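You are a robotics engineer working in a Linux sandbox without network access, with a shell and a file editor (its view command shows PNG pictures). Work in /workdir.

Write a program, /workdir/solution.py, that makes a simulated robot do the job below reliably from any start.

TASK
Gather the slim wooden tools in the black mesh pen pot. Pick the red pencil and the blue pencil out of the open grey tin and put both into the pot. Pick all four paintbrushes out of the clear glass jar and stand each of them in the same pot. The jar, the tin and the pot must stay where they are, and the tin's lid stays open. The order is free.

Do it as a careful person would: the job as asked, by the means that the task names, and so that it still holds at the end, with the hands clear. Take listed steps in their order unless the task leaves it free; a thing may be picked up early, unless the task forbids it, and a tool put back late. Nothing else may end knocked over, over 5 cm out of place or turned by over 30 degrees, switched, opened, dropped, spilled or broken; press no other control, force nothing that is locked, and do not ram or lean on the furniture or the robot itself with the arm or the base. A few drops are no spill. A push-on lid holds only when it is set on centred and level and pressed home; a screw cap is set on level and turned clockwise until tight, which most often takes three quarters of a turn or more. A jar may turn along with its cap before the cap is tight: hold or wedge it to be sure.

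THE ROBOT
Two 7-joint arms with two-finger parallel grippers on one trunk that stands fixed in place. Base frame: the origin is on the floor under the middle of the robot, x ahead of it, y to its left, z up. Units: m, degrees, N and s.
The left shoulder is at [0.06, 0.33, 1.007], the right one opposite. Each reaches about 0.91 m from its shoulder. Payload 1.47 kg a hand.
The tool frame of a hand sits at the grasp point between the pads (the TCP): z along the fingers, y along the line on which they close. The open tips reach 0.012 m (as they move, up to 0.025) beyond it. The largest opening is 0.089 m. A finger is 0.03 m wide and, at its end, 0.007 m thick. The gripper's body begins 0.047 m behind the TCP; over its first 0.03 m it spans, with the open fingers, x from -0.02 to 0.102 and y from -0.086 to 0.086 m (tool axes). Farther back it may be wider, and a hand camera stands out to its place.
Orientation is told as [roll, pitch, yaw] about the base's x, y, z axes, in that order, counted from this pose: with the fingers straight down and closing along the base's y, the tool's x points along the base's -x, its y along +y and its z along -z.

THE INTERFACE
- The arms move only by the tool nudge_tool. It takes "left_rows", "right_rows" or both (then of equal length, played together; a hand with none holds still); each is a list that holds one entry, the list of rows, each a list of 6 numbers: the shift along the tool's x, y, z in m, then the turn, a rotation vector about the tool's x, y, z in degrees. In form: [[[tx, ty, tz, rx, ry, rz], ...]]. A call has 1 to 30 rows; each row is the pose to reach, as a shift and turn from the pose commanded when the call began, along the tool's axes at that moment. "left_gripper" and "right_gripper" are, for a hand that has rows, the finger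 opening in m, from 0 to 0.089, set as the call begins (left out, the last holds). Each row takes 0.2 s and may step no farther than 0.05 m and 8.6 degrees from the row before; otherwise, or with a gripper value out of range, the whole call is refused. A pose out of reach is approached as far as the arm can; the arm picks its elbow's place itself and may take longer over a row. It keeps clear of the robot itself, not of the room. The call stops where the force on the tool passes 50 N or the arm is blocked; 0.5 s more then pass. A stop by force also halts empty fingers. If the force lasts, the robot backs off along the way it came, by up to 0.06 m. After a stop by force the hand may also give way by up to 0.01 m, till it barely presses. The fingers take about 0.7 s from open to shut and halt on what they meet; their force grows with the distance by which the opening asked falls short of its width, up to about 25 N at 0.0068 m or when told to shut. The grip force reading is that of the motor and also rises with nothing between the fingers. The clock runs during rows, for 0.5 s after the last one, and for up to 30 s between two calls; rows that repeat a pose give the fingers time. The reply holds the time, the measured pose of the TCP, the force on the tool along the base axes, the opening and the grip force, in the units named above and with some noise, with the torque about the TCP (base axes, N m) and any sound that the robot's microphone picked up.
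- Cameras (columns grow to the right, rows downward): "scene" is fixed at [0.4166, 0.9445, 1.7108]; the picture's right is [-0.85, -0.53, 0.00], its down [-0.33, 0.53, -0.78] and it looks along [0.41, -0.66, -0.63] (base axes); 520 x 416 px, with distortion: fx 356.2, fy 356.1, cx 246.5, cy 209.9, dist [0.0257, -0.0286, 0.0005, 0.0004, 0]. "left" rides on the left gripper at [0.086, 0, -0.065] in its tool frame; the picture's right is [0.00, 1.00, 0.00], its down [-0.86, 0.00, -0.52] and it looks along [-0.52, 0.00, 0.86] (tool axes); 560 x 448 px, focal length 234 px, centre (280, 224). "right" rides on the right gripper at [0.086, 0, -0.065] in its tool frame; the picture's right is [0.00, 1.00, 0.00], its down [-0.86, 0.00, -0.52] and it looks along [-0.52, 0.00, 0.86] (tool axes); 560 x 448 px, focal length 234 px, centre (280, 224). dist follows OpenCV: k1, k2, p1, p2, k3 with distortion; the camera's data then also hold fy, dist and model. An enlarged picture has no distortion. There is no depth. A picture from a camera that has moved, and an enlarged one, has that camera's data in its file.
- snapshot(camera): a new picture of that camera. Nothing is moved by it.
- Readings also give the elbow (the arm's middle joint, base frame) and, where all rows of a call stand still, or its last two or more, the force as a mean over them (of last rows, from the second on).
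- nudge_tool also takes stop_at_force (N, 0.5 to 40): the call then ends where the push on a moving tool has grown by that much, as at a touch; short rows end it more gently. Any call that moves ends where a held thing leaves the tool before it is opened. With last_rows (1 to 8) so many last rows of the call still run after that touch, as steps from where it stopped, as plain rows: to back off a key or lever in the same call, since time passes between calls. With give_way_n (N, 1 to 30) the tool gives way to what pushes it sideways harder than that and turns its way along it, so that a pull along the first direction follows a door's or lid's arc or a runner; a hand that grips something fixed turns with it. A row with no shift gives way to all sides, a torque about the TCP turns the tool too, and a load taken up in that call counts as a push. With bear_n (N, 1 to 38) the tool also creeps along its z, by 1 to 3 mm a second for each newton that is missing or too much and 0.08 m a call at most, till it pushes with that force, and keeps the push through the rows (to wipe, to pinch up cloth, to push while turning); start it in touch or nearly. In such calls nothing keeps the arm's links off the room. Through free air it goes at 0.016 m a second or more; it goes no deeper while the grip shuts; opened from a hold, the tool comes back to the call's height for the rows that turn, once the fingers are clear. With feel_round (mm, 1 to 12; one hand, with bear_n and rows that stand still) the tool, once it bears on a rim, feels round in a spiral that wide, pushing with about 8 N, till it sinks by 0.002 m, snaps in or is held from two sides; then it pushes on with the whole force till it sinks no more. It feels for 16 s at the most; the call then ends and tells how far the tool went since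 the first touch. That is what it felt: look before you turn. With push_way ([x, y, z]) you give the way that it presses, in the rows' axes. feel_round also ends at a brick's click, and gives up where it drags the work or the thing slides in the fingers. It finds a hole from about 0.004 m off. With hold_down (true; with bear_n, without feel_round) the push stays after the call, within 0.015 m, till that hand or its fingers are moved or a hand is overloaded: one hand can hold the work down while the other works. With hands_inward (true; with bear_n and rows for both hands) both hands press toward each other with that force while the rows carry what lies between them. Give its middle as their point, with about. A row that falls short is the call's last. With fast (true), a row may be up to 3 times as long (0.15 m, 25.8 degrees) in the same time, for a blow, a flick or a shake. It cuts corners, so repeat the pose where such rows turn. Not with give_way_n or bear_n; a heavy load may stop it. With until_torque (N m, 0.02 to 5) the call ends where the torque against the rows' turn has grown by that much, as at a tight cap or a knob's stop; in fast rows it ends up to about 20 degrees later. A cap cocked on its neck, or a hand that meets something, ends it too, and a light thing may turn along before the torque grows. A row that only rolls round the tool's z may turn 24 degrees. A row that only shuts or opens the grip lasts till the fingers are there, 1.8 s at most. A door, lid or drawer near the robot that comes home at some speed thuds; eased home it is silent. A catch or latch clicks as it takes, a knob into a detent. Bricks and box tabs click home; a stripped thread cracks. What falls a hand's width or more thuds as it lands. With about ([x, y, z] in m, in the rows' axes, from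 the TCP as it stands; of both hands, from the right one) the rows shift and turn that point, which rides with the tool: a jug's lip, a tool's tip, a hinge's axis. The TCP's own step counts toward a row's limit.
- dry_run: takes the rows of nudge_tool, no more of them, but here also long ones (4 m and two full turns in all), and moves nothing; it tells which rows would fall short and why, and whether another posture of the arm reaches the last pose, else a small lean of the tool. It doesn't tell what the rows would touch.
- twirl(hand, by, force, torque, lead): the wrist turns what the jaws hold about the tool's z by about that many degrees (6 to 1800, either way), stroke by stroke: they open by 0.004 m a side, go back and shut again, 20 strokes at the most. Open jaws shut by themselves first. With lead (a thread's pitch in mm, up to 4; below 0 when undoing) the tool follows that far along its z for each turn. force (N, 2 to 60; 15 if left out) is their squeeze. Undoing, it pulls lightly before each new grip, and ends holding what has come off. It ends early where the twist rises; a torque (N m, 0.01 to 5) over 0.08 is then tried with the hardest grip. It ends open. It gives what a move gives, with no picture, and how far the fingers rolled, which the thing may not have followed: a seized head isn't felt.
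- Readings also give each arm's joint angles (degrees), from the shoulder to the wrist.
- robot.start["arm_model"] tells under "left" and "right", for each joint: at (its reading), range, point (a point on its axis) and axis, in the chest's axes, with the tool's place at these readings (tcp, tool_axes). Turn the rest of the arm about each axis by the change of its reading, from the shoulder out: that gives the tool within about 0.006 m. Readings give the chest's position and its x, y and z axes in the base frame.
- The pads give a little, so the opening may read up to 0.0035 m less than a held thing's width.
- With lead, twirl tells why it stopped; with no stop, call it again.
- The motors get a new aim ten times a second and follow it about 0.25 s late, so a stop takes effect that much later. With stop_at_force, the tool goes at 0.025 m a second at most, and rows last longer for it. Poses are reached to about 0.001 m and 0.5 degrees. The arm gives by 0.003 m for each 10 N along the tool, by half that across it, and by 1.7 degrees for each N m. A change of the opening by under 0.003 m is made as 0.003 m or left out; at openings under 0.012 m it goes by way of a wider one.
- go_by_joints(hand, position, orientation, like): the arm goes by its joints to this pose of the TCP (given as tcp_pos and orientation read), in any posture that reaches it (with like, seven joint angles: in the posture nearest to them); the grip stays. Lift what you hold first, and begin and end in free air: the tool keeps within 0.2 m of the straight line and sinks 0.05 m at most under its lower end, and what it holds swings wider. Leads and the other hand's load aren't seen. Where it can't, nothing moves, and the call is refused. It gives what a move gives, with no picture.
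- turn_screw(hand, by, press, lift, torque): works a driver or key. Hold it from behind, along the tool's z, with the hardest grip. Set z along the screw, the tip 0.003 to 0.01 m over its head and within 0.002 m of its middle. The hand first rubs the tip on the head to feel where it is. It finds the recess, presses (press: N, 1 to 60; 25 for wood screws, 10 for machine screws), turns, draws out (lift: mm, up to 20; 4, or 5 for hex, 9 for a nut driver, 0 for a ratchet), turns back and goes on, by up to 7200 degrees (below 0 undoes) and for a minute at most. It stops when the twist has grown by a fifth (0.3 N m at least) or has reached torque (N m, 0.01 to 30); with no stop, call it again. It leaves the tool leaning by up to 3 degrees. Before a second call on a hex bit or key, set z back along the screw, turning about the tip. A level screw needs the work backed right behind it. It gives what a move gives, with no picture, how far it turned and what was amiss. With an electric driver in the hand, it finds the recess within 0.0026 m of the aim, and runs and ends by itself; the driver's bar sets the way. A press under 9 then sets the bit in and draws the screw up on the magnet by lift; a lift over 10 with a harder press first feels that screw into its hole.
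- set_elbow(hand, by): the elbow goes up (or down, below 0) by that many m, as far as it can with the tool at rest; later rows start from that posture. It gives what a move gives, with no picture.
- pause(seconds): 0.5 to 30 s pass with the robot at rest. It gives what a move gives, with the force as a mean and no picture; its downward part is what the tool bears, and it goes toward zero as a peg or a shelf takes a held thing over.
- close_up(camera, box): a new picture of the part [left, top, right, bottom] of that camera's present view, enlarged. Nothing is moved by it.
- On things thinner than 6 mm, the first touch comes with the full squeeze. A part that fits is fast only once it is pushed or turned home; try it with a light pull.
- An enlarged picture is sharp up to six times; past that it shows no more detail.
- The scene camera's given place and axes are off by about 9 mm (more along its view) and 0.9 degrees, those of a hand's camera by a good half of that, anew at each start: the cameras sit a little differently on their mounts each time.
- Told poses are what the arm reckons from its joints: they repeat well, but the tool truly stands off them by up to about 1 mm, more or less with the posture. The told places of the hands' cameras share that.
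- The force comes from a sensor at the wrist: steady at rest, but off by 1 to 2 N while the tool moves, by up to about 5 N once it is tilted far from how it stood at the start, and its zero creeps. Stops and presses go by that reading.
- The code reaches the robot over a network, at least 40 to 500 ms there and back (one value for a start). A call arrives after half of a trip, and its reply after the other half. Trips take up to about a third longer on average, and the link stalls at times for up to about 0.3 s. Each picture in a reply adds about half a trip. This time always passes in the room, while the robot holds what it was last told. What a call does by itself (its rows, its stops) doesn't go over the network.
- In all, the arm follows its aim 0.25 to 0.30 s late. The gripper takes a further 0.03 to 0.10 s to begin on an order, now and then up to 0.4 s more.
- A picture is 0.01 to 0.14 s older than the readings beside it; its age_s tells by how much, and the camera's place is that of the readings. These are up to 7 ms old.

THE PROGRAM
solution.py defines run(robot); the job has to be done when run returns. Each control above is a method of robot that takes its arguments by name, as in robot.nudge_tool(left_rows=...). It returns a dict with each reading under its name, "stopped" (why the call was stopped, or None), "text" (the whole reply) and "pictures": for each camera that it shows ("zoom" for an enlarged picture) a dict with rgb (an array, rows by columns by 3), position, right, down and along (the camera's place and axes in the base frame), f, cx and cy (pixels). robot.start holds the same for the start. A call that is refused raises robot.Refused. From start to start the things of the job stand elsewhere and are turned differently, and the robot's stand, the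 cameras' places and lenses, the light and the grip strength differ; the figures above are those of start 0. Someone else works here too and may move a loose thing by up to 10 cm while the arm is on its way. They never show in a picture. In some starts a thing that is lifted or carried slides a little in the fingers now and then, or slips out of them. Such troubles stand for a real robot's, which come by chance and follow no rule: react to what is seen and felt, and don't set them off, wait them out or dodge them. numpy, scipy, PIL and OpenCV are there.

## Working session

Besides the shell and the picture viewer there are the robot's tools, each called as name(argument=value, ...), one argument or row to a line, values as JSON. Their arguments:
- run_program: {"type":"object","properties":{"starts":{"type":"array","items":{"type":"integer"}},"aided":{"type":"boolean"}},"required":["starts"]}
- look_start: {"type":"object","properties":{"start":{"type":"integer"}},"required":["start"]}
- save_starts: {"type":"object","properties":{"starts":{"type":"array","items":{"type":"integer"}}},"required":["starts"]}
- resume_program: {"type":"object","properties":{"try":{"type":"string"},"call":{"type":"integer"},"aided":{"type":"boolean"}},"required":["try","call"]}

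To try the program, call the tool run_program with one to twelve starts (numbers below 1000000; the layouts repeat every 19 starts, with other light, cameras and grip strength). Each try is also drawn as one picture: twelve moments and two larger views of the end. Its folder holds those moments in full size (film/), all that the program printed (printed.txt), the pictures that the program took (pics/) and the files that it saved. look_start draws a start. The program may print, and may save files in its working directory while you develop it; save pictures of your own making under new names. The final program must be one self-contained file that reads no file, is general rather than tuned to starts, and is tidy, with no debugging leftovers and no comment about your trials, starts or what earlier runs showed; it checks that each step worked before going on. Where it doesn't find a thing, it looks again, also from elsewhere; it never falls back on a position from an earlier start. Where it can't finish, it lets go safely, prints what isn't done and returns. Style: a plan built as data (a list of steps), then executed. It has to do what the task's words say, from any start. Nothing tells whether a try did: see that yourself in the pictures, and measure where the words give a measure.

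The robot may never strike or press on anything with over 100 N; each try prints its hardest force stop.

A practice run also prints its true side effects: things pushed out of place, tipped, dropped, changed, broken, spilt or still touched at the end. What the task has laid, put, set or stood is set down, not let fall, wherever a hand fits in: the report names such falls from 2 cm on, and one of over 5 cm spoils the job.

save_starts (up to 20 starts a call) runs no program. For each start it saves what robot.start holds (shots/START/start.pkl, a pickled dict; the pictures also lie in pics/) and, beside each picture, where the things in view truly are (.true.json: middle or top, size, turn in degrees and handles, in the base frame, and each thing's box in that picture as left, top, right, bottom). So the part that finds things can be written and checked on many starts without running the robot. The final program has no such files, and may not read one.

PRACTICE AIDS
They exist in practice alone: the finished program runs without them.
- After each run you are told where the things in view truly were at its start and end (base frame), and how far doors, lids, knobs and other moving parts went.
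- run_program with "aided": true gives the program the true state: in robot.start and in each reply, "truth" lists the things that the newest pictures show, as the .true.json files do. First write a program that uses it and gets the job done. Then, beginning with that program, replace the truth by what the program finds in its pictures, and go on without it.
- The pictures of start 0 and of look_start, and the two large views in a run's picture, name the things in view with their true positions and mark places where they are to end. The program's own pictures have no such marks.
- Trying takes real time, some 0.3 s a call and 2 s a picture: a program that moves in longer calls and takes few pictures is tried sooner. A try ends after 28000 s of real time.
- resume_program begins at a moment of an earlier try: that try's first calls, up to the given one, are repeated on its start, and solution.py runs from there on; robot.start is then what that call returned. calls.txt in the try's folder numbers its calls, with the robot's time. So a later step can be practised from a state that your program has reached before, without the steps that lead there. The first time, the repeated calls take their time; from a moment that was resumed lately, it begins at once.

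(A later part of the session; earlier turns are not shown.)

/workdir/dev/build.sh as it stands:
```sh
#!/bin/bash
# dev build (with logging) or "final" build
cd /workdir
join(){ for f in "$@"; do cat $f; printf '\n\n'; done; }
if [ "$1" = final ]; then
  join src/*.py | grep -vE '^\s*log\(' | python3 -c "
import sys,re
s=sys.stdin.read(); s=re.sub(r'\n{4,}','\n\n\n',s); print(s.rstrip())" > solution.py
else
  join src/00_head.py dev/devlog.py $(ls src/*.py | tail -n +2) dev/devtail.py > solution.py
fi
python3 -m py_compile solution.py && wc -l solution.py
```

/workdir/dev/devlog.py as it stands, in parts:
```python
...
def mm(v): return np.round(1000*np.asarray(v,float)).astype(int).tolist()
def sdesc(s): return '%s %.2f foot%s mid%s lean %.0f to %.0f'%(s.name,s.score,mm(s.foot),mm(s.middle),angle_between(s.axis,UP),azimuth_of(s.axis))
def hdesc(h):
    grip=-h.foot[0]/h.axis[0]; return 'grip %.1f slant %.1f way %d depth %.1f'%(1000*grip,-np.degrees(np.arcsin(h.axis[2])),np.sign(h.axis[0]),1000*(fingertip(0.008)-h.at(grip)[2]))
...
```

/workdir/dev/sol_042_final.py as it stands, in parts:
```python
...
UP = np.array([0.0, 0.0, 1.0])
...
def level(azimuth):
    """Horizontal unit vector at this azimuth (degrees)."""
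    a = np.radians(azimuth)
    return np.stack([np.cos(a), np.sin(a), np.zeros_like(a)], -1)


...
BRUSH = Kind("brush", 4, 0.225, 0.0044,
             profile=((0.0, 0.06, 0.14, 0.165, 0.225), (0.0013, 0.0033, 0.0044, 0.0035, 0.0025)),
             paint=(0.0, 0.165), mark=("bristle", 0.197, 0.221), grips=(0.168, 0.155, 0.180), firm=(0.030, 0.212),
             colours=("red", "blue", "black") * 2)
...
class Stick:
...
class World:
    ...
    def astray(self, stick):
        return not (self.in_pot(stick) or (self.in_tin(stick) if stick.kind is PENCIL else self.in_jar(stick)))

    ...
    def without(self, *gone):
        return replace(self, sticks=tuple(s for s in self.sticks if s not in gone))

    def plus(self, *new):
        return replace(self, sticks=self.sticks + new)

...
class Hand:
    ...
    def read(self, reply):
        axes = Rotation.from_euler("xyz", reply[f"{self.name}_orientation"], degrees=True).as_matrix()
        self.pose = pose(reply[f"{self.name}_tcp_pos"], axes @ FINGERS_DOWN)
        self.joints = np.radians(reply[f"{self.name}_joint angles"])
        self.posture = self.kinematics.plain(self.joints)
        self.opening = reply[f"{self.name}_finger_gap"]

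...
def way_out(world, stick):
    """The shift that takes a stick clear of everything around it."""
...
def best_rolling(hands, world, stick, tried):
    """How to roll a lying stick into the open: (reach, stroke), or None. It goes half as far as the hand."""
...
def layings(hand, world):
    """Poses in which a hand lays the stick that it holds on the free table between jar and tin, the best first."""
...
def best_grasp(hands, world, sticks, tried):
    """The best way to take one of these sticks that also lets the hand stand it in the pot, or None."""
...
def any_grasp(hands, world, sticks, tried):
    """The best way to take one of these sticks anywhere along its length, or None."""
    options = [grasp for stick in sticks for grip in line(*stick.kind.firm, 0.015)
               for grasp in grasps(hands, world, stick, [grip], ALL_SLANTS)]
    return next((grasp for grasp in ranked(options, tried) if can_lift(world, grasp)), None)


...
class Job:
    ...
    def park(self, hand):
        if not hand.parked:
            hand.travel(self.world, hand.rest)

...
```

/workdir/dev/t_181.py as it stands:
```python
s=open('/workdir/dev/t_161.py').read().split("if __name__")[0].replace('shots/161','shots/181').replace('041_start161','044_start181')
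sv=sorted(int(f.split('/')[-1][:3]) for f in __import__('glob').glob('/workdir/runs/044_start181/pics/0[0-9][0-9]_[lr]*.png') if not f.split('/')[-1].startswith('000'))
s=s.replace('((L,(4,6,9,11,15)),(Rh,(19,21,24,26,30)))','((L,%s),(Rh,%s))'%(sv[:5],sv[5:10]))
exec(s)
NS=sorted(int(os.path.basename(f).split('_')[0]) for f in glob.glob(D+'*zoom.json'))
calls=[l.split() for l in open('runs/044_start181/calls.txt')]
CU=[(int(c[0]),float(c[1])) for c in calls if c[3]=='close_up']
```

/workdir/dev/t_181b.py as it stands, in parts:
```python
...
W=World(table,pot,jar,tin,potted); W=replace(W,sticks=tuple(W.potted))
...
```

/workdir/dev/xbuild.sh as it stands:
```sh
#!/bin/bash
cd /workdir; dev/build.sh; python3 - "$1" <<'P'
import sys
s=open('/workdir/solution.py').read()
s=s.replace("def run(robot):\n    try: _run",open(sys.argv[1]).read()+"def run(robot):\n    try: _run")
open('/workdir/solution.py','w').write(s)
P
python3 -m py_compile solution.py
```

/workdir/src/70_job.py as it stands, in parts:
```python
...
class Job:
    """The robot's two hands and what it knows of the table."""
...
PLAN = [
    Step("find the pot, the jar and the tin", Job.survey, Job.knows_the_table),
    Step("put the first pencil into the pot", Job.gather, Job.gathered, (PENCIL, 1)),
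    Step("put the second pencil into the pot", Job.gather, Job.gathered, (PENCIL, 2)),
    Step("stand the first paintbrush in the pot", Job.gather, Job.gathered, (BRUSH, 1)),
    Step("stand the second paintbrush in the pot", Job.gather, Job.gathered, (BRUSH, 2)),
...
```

```bash
cd /workdir; cat dev/off.py; cat > dev/t_181c.py <<'P'
__name__='x'
exec(open('/workdir/dev/t_181b.py').read())
import time
for h in (L,Rh): park(h); h.opening=0.022
for mid,az in (((.673,.085),84),((.68,.08),84),((.69,.075),86)):
    ax=level(az); s=Stick(BRUSH,'black',np.r_[mid,table+.0044]-ax*BRUSH.length/2,ax)
    w=W.plus(s); t=time.time()
    g=best_grasp((L,Rh),w,[s],[]); a=any_grasp((L,Rh),w,[s],[]); ro=best_rolling((L,Rh),w,s,[])
    print(sdesc(s),'best',g and (g.hand.name,round(g.cost,1),hdesc(g.held)),'any',a and (a.hand.name,round(a.cost,1),hdesc(a.held)),'roll',ro and mm(ro[1]),'%.0fs'%(time.time()-t))
    if a:
        a.hand.held=a.held; print('  layings',len(layings(a.hand,w.without(s))), 'lift',mm(way_out(w,s))); a.hand.held=None
P
cp solution.py /tmp/keep_solution.py; dev/build.sh; cp solution.py /tmp/dev_solution.py; timeout 500 python3 dev/t_181c.py; cp dev/sol_042_final.py solution.py
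```

```text
import glob,pickle,time,sys,json,os,types
sys.path.insert(0,'/workdir/dev')
for f in sorted(glob.glob('/workdir/src/*.py')): exec(compile(open(f).read(),f,'exec'))
from montage import montage
np.set_printoptions(precision=4,suppress=True,linewidth=170)
LAST={}
STATS=[]
def log(what,*a):
    LAST[what]=a
    if what=='fit': STATS.append(a)
def note(*a): pass
class FH:
    def __init__(s,n): s.name=n; s.mount_error=np.eye(4)
def mkpic(p,hands):
    P=Picture.__new__(Picture); P.rgb=p['rgb']; P.hand=hands[p['hand']]; P.told=p['told']; P.f=p['f']; P.centre=p['centre']; P.robot=p['robot']; P.tag=p['tag']; P.taken=np.zeros(P.rgb.shape[:2],np.uint8); P.range=p.get('range',0.4 if p['tag']=='survey' else 0.35); P.tool=p['tool']; P.opening=p['opening']; return P
def load(d,cal=True):
    data=pickle.load(open(d+'/data.pkl','rb'))
    hands={n:FH(n) for n in('left','right')}
    pics=[mkpic(p,hands) for p in data['pics']]
    tr={}
    for t in data['truth']+data['truth2']:
        c=t.get('centre',t.get('top'))
        tr.setdefault(t['name'],set()).add(tuple(c[:2]) if t['name']=='pen pot' else tuple(c))
    tr={k:np.array(sorted(v)) for k,v in tr.items()}
    table=None
    if cal:
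        f=d+'/cal.pkl'
        if not os.path.exists(f):
            table=calibrate(list(hands.values()),[p for p in pics if p.tag=='survey'])
            pickle.dump((table,{n:h.mount_error for n,h in hands.items()}),open(f,'wb'))
        table,m=pickle.load(open(f,'rb'))
        for n in m: hands[n].mount_error=m[n]
        for n,h in hands.items(): h.cast=colour_cast([p for p in pics if p.tag=='survey' and p.hand is h],table)
    return hands,pics,tr,table
DIRS=['runs/004_start0']+sorted(glob.glob('runs/005_start*'),key=lambda s:int(s.split('start')[1]))

def draw(p,sticks=(),pts=None,im=None):
    im=p.rgb.copy() if im is None else im
    for s in sticks:
        col={'red':(255,0,255),'blue':(0,255,255),'black':(255,255,0)}[s.colour]
        uv=p.project(s.at(np.array([0,s.kind.paint[0],s.kind.paint[1],s.kind.length])))[0]
        uv=np.clip(uv,-2000,2000)
        cv2.line(im,tuple((uv[0]*16).astype(int)),tuple((uv[3]*16).astype(int)),col,1,cv2.LINE_AA,4)
        for q in uv: cv2.circle(im,tuple((q*16).astype(int)),40,col,1,cv2.LINE_AA,4)
    if pts is not None:
        for q in p.project(pts)[0].reshape(-1,2):
            if 0<=q[0]<im.shape[1]-1 and 0<=q[1]<im.shape[0]-1: im[int(q[1]+.5),int(q[0]+.5)]=(0,255,0)
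    return im
def mapim(p):
    m=p.maps; im=np.dstack([m['red']+m['bristle'],m['black']+m['bristle'],m['blue']]); return (np.clip(im+0.15*m['grey'][...,None],0,1)*255).astype(np.uint8)
2116 solution.py
0.8004593622981013
blue brush 1.18 foot[711, 135, 805] mid[772, 152, 899] lean 34 to 16
red brush 0.88 foot[718, 113, 805] mid[778, 122, 900] lean 32 to 9
red brush 1.06 foot[715, 118, 805] mid[778, 131, 898] lean 34 to 12
blue pencil 0.95 foot[715, 122, 805] mid[762, 134, 877] lean 35 to 14
red pencil 0.96 foot[714, 130, 804] mid[755, 138, 881] lean 28 to 11
black brush 0.00 foot[661, -27, 805] mid[673, 85, 805] lean 90 to 84 best None any ('right', np.float64(5.5), 'grip 58.0 slant 0.0 way 1 depth 4.4') roll [-32, 3, 0] 4s
  layings 137 lift [0, 0, 50]
black brush 0.00 foot[668, -32, 805] mid[680, 80, 805] lean 90 to 84 best None any ('left', np.float64(5.6), 'grip 100.0 slant 0.0 way -1 depth 4.4') roll [-40, 4, 0] 4s
  layings 97 lift [0, 0, 50]
black brush 0.00 foot[682, -37, 805] mid[690, 75, 805] lean 90 to 86 best None any ('left', np.float64(6.0), 'grip 86.0 slant 0.0 way -1 depth 4.4') roll [-47, 3, 0] 4s
  layings 97 lift [0, 0, 50]
```

```bash
cd /workdir; sed -n 335,356p runs/044_start181/calls.txt | cut -c1-150; head -30 runs/044_start181/printed.txt; cat > dev/x_resume.py <<'P'
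_init=Spy.__init__
def _i(s,r):
    _init(s,r); s.start=dict(r.start); s.start['pictures']={c:r.snapshot(camera=c)['pictures'][c] for c in ('left','right')}
Spy.__init__=_i
TRIES=7
PLAN[:]=PLAN[:1]+PLAN[4:7]+PLAN[-1:]
find_bunch=lambda pictures,table:(np.array([.63,-.21,table]),1.0)
_fetch=Job.fetch
def fetch(self,sticks): return _fetch(self,[s for s in sticks if self.world.astray(s)] or sticks)
Job.fetch=fetch
_survey=Job.survey
def survey(self):
    _survey(self); self.lost=[Stick(BRUSH,'black',np.array([.67,.04,.9]),UP)]
PLAN[0]=replace(PLAN[0],action=survey); PLAN[2:4]=[]
P
cat dev/devtail.py; ls runs | tail -5
```

```text
335 822.9 s nudge_tool
336 826.5 s nudge_tool
337 826.6 s close_up
338 826.8 s close_up
339 829.0 s nudge_tool
340 833.2 s nudge_tool
341 836.5 s nudge_tool
342 836.6 s close_up
343 839.1 s nudge_tool
344 839.2 s close_up
345 844.5 s nudge_tool
346 847.4 s nudge_tool
347 847.5 s close_up
348 847.6 s close_up
349 856.0 s nudge_tool
350 861.0 s nudge_tool
351 864.1 s nudge_tool
352 867.7 s nudge_tool
353 867.9 s close_up
354 870.6 s nudge_tool
355 871.8 s set_elbow
356 871.9 s close_up
Setback in trying to stand the second paintbrush in the pot: the black brush has been moved
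Setback in trying to stand the second paintbrush in the pot: the right hand did not get there (stopped in row 20 (right hand): the held thing left the tool; the commanded pose is now the measured one)
Setback in trying to stand the second paintbrush in the pot: the left hand did not get there (stopped in row 1 (right hand): the held thing left the tool; the commanded pose is now the measured one)
Setback in trying to stand the fourth paintbrush in the pot: there was no room to take the black brush
Setback in trying to stand the fourth paintbrush in the pot: it is not seen
Setback in trying to stand the fourth paintbrush in the pot: there was no room to take the black brush
Setback in trying to stand the fourth paintbrush in the pot: there was no room to take the black brush
Setback in trying to stand the fourth paintbrush in the pot: it is not seen
Setback in trying to stand the fourth paintbrush in the pot: there was no room to take the black brush
Setback in trying to stand the fourth paintbrush in the pot: it is not seen
Setback in trying to stand the fourth paintbrush in the pot: it is not seen
Setback in trying to stand the fourth paintbrush in the pot: there was no room to take the black brush
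Setback in trying to stand the fourth paintbrush in the pot: it is not seen
Setback in trying to stand the fourth paintbrush in the pot: it is not seen
Setback in trying to stand the fourth paintbrush in the pot: it is not seen
Setback in trying to stand the fourth paintbrush in the pot: it is not seen
Setback in trying to stand the fourth paintbrush in the pot: it is not seen
Setback in trying to stand the fourth paintbrush in the pot: it is not seen
Setback in trying to stand the fourth paintbrush in the pot: it is not seen
Setback in trying to see all six tools stand in the pot: it is not seen
Setback in trying to see all six tools stand in the pot: it is not seen
Setback in trying to see all six tools stand in the pot: it is not seen
Setback in trying to see all six tools stand in the pot: it is not seen
Setback in trying to see all six tools stand in the pot: it is not seen
Setback in trying to see all six tools stand in the pot: it is not seen
Setback in trying to see all six tools stand in the pot: it is not seen
Setback in trying to see all six tools stand in the pot: it is not seen
Setback in trying to see all six tools stand in the pot: it is not seen
Setback in trying to see all six tools stand in the pot: it is not seen
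Setback in trying to see all six tools stand in the pot: it is not seen
_run=run
def run(robot):
    try: _run(Spy(robot))
    finally:
        save(); note('end real %.0f s'%(time.time()-T0))
044_start186
044_start187
044_start188
044_start189
044_start190
```

```bash
cd /workdir; dev/xbuild.sh dev/x_resume.py
```

```text
2116 solution.py
```

resume_program(
  try="044_start181",
  call=348,
)

```text
start 181: the program ran to its end; ended at 1032 s after 81 calls; force stops 0; side effects: none; picture: runs/046_start181/film.png
truly, at the start (base frame, m): art brush middle [0.631, -0.23, 0.926], turned -72.0 degrees; pen pot top [0.747, 0.133, 0.804], turned 175.0 degrees; display stand middle [1.251, 0.586, 0.935], turned -109.0 degrees; art brush middle [0.642, -0.224, 0.926], turned -40.0 degrees; art brush middle [0.647, -0.207, 0.926], turned 7.0 degrees; art brush middle [0.64, -0.197, 0.924], turned 4.0 degrees; pencil middle [0.622, 0.27, 0.806], turned -90.0 degrees; pencil middle [0.588, 0.27, 0.806], turned -90.0 degrees; cash tin lid middle [0.706, 0.27, 0.924], turned to 105.0 degrees (shut 0.0, open 105.0)
truly, at the end (base frame, m): art brush middle [0.777, 0.131, 0.897], turned 10.0 degrees; pen pot top [0.747, 0.133, 0.804], turned 175.0 degrees; display stand middle [1.251, 0.586, 0.935], turned -109.0 degrees; art brush middle [0.702, 0.082, 0.804], turned 94.0 degrees; art brush middle [0.771, 0.151, 0.899], turned 17.0 degrees; art brush middle [0.777, 0.124, 0.9], turned 6.0 degrees; pencil middle [0.763, 0.135, 0.876], turned 14.0 degrees; pencil middle [0.762, 0.142, 0.876], turned 14.0 degrees; cash tin lid middle [0.706, 0.27, 0.924], turned to 105.0 degrees (shut 0.0, open 105.0); brush jar middle [0.625, -0.21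, 0.875], turned -90.0 degrees; cash tin middle [0.622, 0.27, 0.829], turned -90.0 degrees
truly, parts that move: cash tin lid turns from 0 (shut) to 105 (open) degrees: 105 at the start, 105 to 105 on the way, 105 at the end; tag topper punch lever turns from 0 (shut) to 11 (open) degrees: -0 at the start, -0 to -0 on the way, -0 at the end
```

```bash
cd /workdir; cp dev/sol_042_final.py solution.py; cut -c1-220 runs/046_start181/printed.txt | head -80
```

```text
(no output)
```

```bash
cd /workdir; ls runs/046_start181 runs/046_start181/pics | head -80; cat runs/046_start181/calls.txt | tail -20; sed -n 1,70p dev/devlog.py
```

```text
runs/046_start181:
calls.txt
film
film.png
log.txt
meta.pkl
pics
printed.txt
solution.py

runs/046_start181/pics:
395_zoom.json
395_zoom.png
396_left.json
396_left.png
397_right.json
397_right.png
400_left.json
400_left.png
402_left.json
402_left.png
404_left.json
404_left.png
406_left.json
406_left.png
409_left.json
409_left.png
412_right.json
412_right.png
414_right.json
414_right.png
416_right.json
416_right.png
418_right.json
418_right.png
422_right.json
422_right.png
427_zoom.json
427_zoom.png
430_zoom.json
430_zoom.png
432_zoom.json
432_zoom.png
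433_zoom.json
433_zoom.png
440_zoom.json
440_zoom.png
442_zoom.json
442_zoom.png
445_zoom.json
445_zoom.png
446_zoom.json
446_zoom.png
451_zoom.json
451_zoom.png
454_zoom.json
454_zoom.png
456_zoom.json
456_zoom.png
457_zoom.json
457_zoom.png
464_zoom.json
464_zoom.png
466_zoom.json
466_zoom.png
468_zoom.json
468_zoom.png
469_zoom.json
469_zoom.png
472_zoom.json
472_zoom.png
474_zoom.json
474_zoom.png
476_zoom.json
476_zoom.png
477_zoom.json
477_zoom.png
410 989.8 s nudge_tool
411 995.1 s nudge_tool
412 996.1 s nudge_tool
413 1000.0 s nudge_tool
414 1000.1 s close_up
415 1004.6 s nudge_tool
416 1004.7 s close_up
417 1008.0 s nudge_tool
418 1008.1 s close_up
419 1008.2 s close_up
420 1013.8 s nudge_tool
421 1014.6 s nudge_tool
422 1014.8 s close_up
423 1018.2 s nudge_tool
424 1018.4 s close_up
425 1021.8 s nudge_tool
426 1022.0 s close_up
427 1022.1 s close_up
428 1027.0 s nudge_tool
429 1031.5 s nudge_tool
import pickle, time, atexit
LOGF=open('log.txt','w'); T0=time.time(); META={'pics':[],'events':[]}; TRUTH={}; CTX={'step':''}
def note(*a):
    print(*a,file=LOGF); LOGF.flush()
def mm(v): return np.round(1000*np.asarray(v,float)).astype(int).tolist()
def sdesc(s): return '%s %.2f foot%s mid%s lean %.0f to %.0f'%(s.name,s.score,mm(s.foot),mm(s.middle),angle_between(s.axis,UP),azimuth_of(s.axis))
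def hdesc(h):
    grip=-h.foot[0]/h.axis[0]; return 'grip %.1f slant %.1f way %d depth %.1f'%(1000*grip,-np.degrees(np.arcsin(h.axis[2])),np.sign(h.axis[0]),1000*(fingertip(0.008)-h.at(grip)[2]))
def rdesc(g):
    z=g.pose[:3,2]
    return '%s c=%.1f at %s head %.0f down %.0f q=%s | %s | %s'%(g.hand.name,g.cost,mm(g.pose[:3,3]),azimuth_of(z),-np.degrees(np.arcsin(z[2])),np.degrees(g.posture).round().astype(int).tolist(),hdesc(g.held),sdesc(g.stick))
def truth():
    t=TRUTH.get('now')
    if t: note('      truth',' '.join('%s%s%s'%(x['name'].split()[-1],mm(x.get('centre',x.get('top'))),x.get('tilt','')) for x in t if x['name'] in('pencil','art brush','pen pot','brush jar','cash tin')))
def plain(s): return (s.kind.name,s.colour,s.foot,s.axis,s.score)
def save():
    pickle.dump(META,open('meta.pkl','wb'))
def log(what,*a):
    if what=='play':
        hand,reply,goal=a
        m=step_between(goal,hand.pose)
        extra=' '.join(l for l in reply['text'].split('\n') if 'sound' in l.lower() or 'hear' in l.lower())
        note('    play',hand.name[0],'t=%.1f'%reply['time_s'],mm(reply[hand.name+'_tcp_pos']),'miss %.1f %.1f'%(1000*length(m[:3]),length(m[3:])),'gap',hand.opening,'F',reply[hand.name+'_wrist_force'],np.round(reply[hand.name+'_joint angles']).astype(int).tolist(),reply['stopped'] or '',extra)
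    elif what=='unwound': note('  UNWOUND'); log('play',*a)
    elif what=='picture':
        p=a[0]; h=p.hand
        if not getattr(h.robot,'_wrapped',False):
            pass
        META['pics'].append(dict(hand=h.name,told=p.told,f=p.f,centre=p.centre,robot=p.robot.astype(np.float32),range=p.range,tool=h.pose,opening=h.opening,step=CTX['step'],truth=TRUTH.get('now')))
    elif what=='step':
        CTX['step']=a[0]; note('== %s (real %.0f s, pic %d)'%(a[0],time.time()-T0,len(META['pics']))); CTX['job']=a[1]
    elif what=='survey':
        table,pot,ps,jar,js,tin,ts=a
        note('  survey table %.4f pot %s %.2f bunch %s %.3f tin %s %.2f'%(table,mm(pot),ps,mm(jar),js,None if tin is None else mm(tin[:3,3]),ts))
        META['table']=table; META['hands']={h.name:(h.mount_error,h.cast) for h in CTX['job'].hands}
    elif what=='vessel':
        note('  vessel',a[0].__name__,mm(a[1]),'%.2f'%a[2],'pic',len(META['pics']))
    elif what=='sticks':
        for s in a[1]: note('  seen in',a[0],sdesc(s))
        truth()
        w=CTX['job'].world
        META['events'].append(dict(what=a[0],pic=len(META['pics']),n=CTX.get('n'),found=[plain(s) for s in a[1]],known=[plain(s) for s in w.sticks],pot=w.pot,jar=w.jar,tin=w.tin)); save()
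    elif what in('grasp','placing'):
        note(' ',what,rdesc(a[0]),'(real %.0f)'%(time.time()-T0))
    elif what=='raking': note('  raking',a[0].hand.name,'%.1f'%a[0].cost,mm(a[0].pose[:3,3]),np.degrees(a[0].posture).round().tolist())
    elif what=='aim':
        note('  aim %.2f side %.1f along %.1f'%(a[0].score,1000*a[1],1000*a[2]),'pic',len(META['pics']))
    elif what=='load':
        hand,held,base,c=a
        note('  load',hdesc(held),'|',sdesc(held.moved(hand.pose)),'| pot',mm(base),'%.2f'%c,'pic',len(META['pics'])); truth()
        w=CTX['job'].world
        META['events'].append(dict(what='load',pic=len(META['pics']),hand=hand.name,pose=hand.pose,opening=hand.opening,before=plain(hand.held),found=[plain(held)],known=[plain(s) for s in w.sticks],pot=base,jar=w.jar,tin=w.tin)); save()
    elif what=='noroute':
        hand,w,goal=a
        META['events'].append(dict(what='noroute',pic=len(META['pics']),hand=hand.name,goal=goal,known=[plain(s) for s in w.sticks],pot=w.pot,jar=w.jar,tin=w.tin,table=w.table,
            hands={h.name:(h.aim,h.posture,h.opening,h.held and plain(h.held)) for h in (hand,hand.other)})); save()
    elif what=='looked': CTX['n']=len(a[0])
    elif what in('calibration','fit'): pass
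    else: note(' ',what,*a)
class Spy:
    def __init__(s,r): s._r=r; s.start=r.start; s.Refused=r.Refused
    def __getattr__(s,n):
        f=getattr(s._r,n)
        def g(**k):
            out=f(**k)
            if out.get('pictures') and 'truth' in out: TRUTH['now']=out['truth']
            if n in('nudge_tool','set_elbow'):
                odd=[l for l in out['text'].split('\n') if not l.startswith(('time_s','left','right','chest','stopped','truth'))]
                if n=='set_elbow': note('    ELBOW',round(k['by'],3))
                if odd: note('    TEXT',' / '.join(odd)[:300])
```

```bash
cd /workdir; grep -v "^    play" runs/046_start181/log.txt | cut -c1-220
```

```text
== find the pot, the jar and the tin (real 703 s, pic 0)
  survey table 0.8002 pot [746, 133, 800] 0.32 bunch [630, -210, 800] 1.000 tin [621, 268, 800] 0.43
    ELBOW 0.017
  vessel jar_score [625, -210, 800] 0.76 pic 14
  vessel pot_score [747, 132, 800] 0.37 pic 18
  seen in pot blue brush 1.12 foot[711, 135, 805] mid[772, 152, 898] lean 34 to 15
  seen in pot red brush 0.90 foot[718, 113, 804] mid[777, 122, 900] lean 32 to 9
  seen in pot red brush 1.02 foot[715, 117, 805] mid[777, 130, 898] lean 35 to 12
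  seen in pot blue pencil 0.93 foot[715, 122, 805] mid[762, 134, 876] lean 34 to 14
  seen in pot red pencil 0.95 foot[714, 130, 806] mid[755, 140, 881] lean 29 to 14
== stand the second paintbrush in the pot (real 828 s, pic 18)
    ELBOW 0.016
  vessel jar_score [625, -211, 800] 0.73 pic 22
  seen in around black pencil 0.51 foot[709, -39, 795] mid[704, 47, 796] lean 89 to 93
  seen in around black brush 0.89 foot[706, -30, 803] mid[701, 82, 805] lean 89 to 92
== take the hands away (real 902 s, pic 30)
end real 908 s
```

```bash
cd /workdir; sed -i 's/^PLAN\[:\]=.*/PLAN[:]=PLAN[:1]+PLAN[6:7]+PLAN[-1:]/; s/; PLAN\[2:4\]=\[\]//' dev/x_resume.py; cat dev/x_resume.py; dev/xbuild.sh dev/x_resume.py
```

```text
_init=Spy.__init__
def _i(s,r):
    _init(s,r); s.start=dict(r.start); s.start['pictures']={c:r.snapshot(camera=c)['pictures'][c] for c in ('left','right')}
Spy.__init__=_i
TRIES=7
PLAN[:]=PLAN[:1]+PLAN[6:7]+PLAN[-1:]
find_bunch=lambda pictures,table:(np.array([.63,-.21,table]),1.0)
_fetch=Job.fetch
def fetch(self,sticks): return _fetch(self,[s for s in sticks if self.world.astray(s)] or sticks)
Job.fetch=fetch
_survey=Job.survey
def survey(self):
    _survey(self); self.lost=[Stick(BRUSH,'black',np.array([.67,.04,.9]),UP)]
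PLAN[0]=replace(PLAN[0],action=survey)
2116 solution.py
```

resume_program(
  try="044_start181",
  call=348,
)

```text
start 181: the program ran to its end; ended at 1637 s after 317 calls; force stops 0; side effects: none; picture: runs/047_start181/film.png
truly, at the start (base frame, m): art brush middle [0.631, -0.23, 0.926], turned -72.0 degrees; pen pot top [0.747, 0.133, 0.804], turned 175.0 degrees; display stand middle [1.251, 0.586, 0.935], turned -109.0 degrees; art brush middle [0.642, -0.224, 0.926], turned -40.0 degrees; art brush middle [0.647, -0.207, 0.926], turned 7.0 degrees; art brush middle [0.64, -0.197, 0.924], turned 4.0 degrees; pencil middle [0.622, 0.27, 0.806], turned -90.0 degrees; pencil middle [0.588, 0.27, 0.806], turned -90.0 degrees; cash tin lid middle [0.706, 0.27, 0.924], turned to 105.0 degrees (shut 0.0, open 105.0)
truly, at the end (base frame, m): art brush middle [0.777, 0.131, 0.897], turned 10.0 degrees; pen pot top [0.747, 0.133, 0.804], turned 175.0 degrees; display stand middle [1.251, 0.586, 0.935], turned -109.0 degrees; art brush middle [0.623, -0.01, 0.804], turned -88.0 degrees; art brush middle [0.771, 0.151, 0.899], turned 17.0 degrees; art brush middle [0.777, 0.124, 0.9], turned 6.0 degrees; pencil middle [0.763, 0.135, 0.876], turned 14.0 degrees; pencil middle [0.762, 0.142, 0.876], turned 14.0 degrees; cash tin lid middle [0.715, 0.273, 0.924], turned to 105.0 degrees (shut 0.0, open 105.0); brush jar middle [0.625, -0.21, 0.875], turned -90.0 degrees
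truly, parts that move: cash tin lid turns from 0 (shut) to 105 (open) degrees: 105 at the start, 105 to 105 on the way, 105 at the end; tag topper punch lever turns from 0 (shut) to 11 (open) degrees: -0 at the start, -0 to -0 on the way, -0 at the end
Setback in trying to stand the fourth paintbrush in the pot: there was no room to take the black brush
Setback in trying to stand the fourth paintbrush in the pot: there was no room to take the black brush
Setback in trying to stand the fourth paintbrush in the pot: there was no room to take the black brush
Setback in trying to stand the fourth paintbrush in the pot: the right hand did not get there (stopped in row 5 (right hand): the held thing left the tool; the commanded pose is now the measured one)
Setback in trying to stand the fourth paintbrush in the pot: the pot or the held tool has moved
Setback in trying to stand the fourth paintbrush in the pot: there is no way to stand the black brush in the pot
Setback in trying to stand the fourth paintbrush in the pot: there is no way to stand the black brush in the pot
```

```bash
cd /workdir; cp dev/sol_042_final.py solution.py; grep -v "^    play" runs/047_start181/log.txt | cut -c1-240
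```

```text
== find the pot, the jar and the tin (real 1 s, pic 0)
  survey table 0.8004 pot [746, 133, 800] 0.33 bunch [630, -210, 800] 1.000 tin [621, 269, 800] 0.42
    ELBOW 0.017
  vessel jar_score [625, -211, 800] 0.76 pic 14
  vessel pot_score [747, 132, 800] 0.37 pic 18
  seen in pot blue brush 1.13 foot[712, 135, 806] mid[772, 151, 899] lean 34 to 16
  seen in pot red brush 0.90 foot[718, 113, 805] mid[777, 122, 900] lean 32 to 8
  seen in pot red brush 1.05 foot[714, 117, 805] mid[777, 130, 898] lean 35 to 12
  seen in pot blue pencil 0.96 foot[711, 121, 812] mid[754, 132, 886] lean 31 to 15
  seen in pot red pencil 0.93 foot[712, 130, 808] mid[761, 142, 878] lean 36 to 14
== stand the fourth paintbrush in the pot (real 105 s, pic 18)
    ELBOW 0.017
  vessel jar_score [625, -211, 800] 0.73 pic 22
  seen in around black pencil 0.52 foot[709, -38, 795] mid[704, 49, 797] lean 89 to 93
  seen in around black brush 0.84 foot[705, -30, 804] mid[701, 83, 805] lean 90 to 92
  raking right 5.5 [702, 80, 835] [25.0, 55.0, 8.0, 65.0, 12.0, 41.0, 16.0]
  stroke [-45, -2, 0]
  TROUBLE there was no room to take the black brush
  vessel pot_score [747, 133, 800] 0.43 pic 34
  seen in pot blue brush 1.20 foot[712, 135, 805] mid[772, 152, 899] lean 34 to 16
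  seen in pot red brush 0.90 foot[718, 113, 805] mid[777, 122, 900] lean 32 to 9
  seen in pot red brush 1.08 foot[715, 117, 806] mid[777, 131, 898] lean 35 to 12
  seen in pot blue pencil 0.96 foot[716, 120, 807] mid[763, 134, 878] lean 35 to 16
  seen in pot red pencil 0.96 foot[708, 131, 812] mid[754, 142, 884] lean 33 to 14
    ELBOW 0.022
  vessel jar_score [625, -211, 800] 0.75 pic 38
    ELBOW 0.05
  seen in around black pencil 0.56 foot[688, -33, 798] mid[688, 54, 800] lean 88 to 91
  seen in around black brush 0.89 foot[688, -30, 801] mid[689, 82, 802] lean 89 to 90
  raking left 3.8 [691, 83, 833] [26.0, 39.0, -4.0, 89.0, -6.0, 37.0, 27.0]
  stroke [-45, 0, 0]
  TROUBLE there was no room to take the black brush
    ELBOW 0.037
  vessel pot_score [746, 133, 800] 0.44 pic 50
  seen in pot blue brush 1.12 foot[711, 135, 805] mid[772, 151, 898] lean 34 to 15
  seen in pot red brush 0.88 foot[718, 113, 804] mid[777, 122, 900] lean 32 to 9
  seen in pot red brush 1.02 foot[714, 116, 805] mid[777, 130, 898] lean 35 to 13
  seen in pot red pencil 0.98 foot[716, 136, 804] mid[762, 144, 876] lean 33 to 10
  seen in pot blue pencil 0.97 foot[710, 122, 811] mid[760, 135, 881] lean 36 to 14
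  vessel jar_score [625, -210, 800] 0.75 pic 54
    ELBOW 0.026
  seen in around black pencil 0.60 foot[666, -27, 799] mid[674, 60, 801] lean 89 to 85
  seen in around black brush 0.98 foot[666, -29, 802] mid[676, 83, 805] lean 88 to 85
  raking left 5.0 [675, 84, 834] [23.0, 40.0, -1.0, 85.0, -2.0, 48.0, 19.0]
  stroke [-36, 3, 0]
  TROUBLE there was no room to take the black brush
    ELBOW 0.026
  vessel pot_score [746, 132, 800] 0.36 pic 66
  seen in pot blue brush 1.09 foot[712, 135, 806] mid[772, 152, 899] lean 34 to 16
  seen in pot red brush 0.91 foot[718, 113, 805] mid[777, 122, 901] lean 32 to 9
  seen in pot red brush 1.07 foot[715, 117, 805] mid[778, 130, 898] lean 34 to 12
  seen in pot red pencil 0.90 foot[711, 128, 808] mid[762, 144, 876] lean 38 to 18
  seen in pot blue pencil 0.96 foot[714, 122, 807] mid[759, 133, 880] lean 32 to 14
    ELBOW 0.033
  vessel jar_score [625, -211, 800] 0.73 pic 70
    ELBOW 0.017
  seen in around black pencil 0.58 foot[660, -34, 799] mid[670, 52, 797] lean 91 to 83
  seen in around black brush 0.91 foot[660, -28, 801] mid[674, 84, 805] lean 88 to 83
  grasp right c=5.3 at [669, 43, 826] head 83 down 88 q=[29, 62, 4, 45, -3, 72, -51] | grip 72.0 slant 0.0 way 1 depth 4.4 | black brush 0.91 foot[660, -28, 801] mid[674, 84, 805] lean 88 to 83 (real 711)
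  aim 0.93 side 0.5 along 0.0 pic 79
  aim 0.92 side 0.5 along 0.0 pic 80
  TROUBLE the right hand did not get there (stopped in row 5 (right hand): the held thing left the tool; the commanded pose is now the measured one)
    ELBOW 0.026
  vessel pot_score [746, 133, 800] 0.45 pic 84
  seen in pot blue brush 1.20 foot[711, 135, 805] mid[772, 152, 899] lean 34 to 15
  seen in pot red brush 0.88 foot[718, 113, 805] mid[777, 122, 900] lean 32 to 9
  seen in pot red brush 1.10 foot[714, 117, 806] mid[777, 131, 898] lean 35 to 12
  seen in pot red pencil 0.95 foot[710, 129, 809] mid[760, 141, 878] lean 37 to 14
  seen in pot blue pencil 0.97 foot[717, 120, 805] mid[764, 134, 876] lean 34 to 16
    ELBOW 0.024
  vessel jar_score [625, -211, 800] 0.73 pic 88
    ELBOW 0.041
  seen in around black pencil 0.59 foot[654, -53, 800] mid[665, 33, 800] lean 90 to 82
  seen in around black brush 0.93 foot[655, -44, 804] mid[669, 68, 805] lean 89 to 83
  grasp left c=10.9 at [671, 105, 830] head 51 down 75 q=[24, 41, 0, 83, -18, 53, -62] | grip 155.0 slant -12.0 way -1 depth 1.1 | black brush 0.93 foot[655, -44, 804] mid[669, 68, 805] lean 89 to 83 (real 857)
  aim 0.78 side 0.5 along 0.0 pic 97
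  aim 0.79 side 1.0 along 0.0 pic 98
  placing left c=6.5 at [750, 148, 957] head 29 down 4 q=[42, 38, -16, 96, -104, 58, -47] | grip 155.0 slant -12.0 way -1 depth 1.1 | black brush 0.93 foot[725, 154, 807] mid[758, 158, 915] lean 17 to 7 (real 874)
  load grip 161.9 slant -35.2 way -1 depth -8.4 | black brush 1.08 foot[700, 131, 974] mid[767, 155, 1061] lean 39 to 20 | pot [748, 133, 800] 0.40 pic 100
  TROUBLE the pot or the held tool has moved
  vessel pot_score [748, 132, 800] 0.42 pic 102
  TROUBLE there is no way to stand the black brush in the pot
  vessel pot_score [748, 132, 800] 0.37 pic 105
  seen in pot blue brush 1.11 foot[712, 134, 808] mid[772, 151, 901] lean 34 to 15
  seen in pot red brush 0.93 foot[722, 137, 810] mid[768, 136, 912] lean 24 to -1
  seen in pot red brush 0.90 foot[712, 109, 812] mid[775, 119, 905] lean 34 to 9
  seen in pot blue brush 0.89 foot[722, 130, 795] mid[774, 137, 894] lean 28 to 8
  seen in pot red pencil 0.57 foot[763, 141, 824] mid[763, 120, 908] lean 14 to -90
  TROUBLE there is no way to stand the black brush in the pot
== take the hands away (real 913 s, pic 105)
end real 949 s
```

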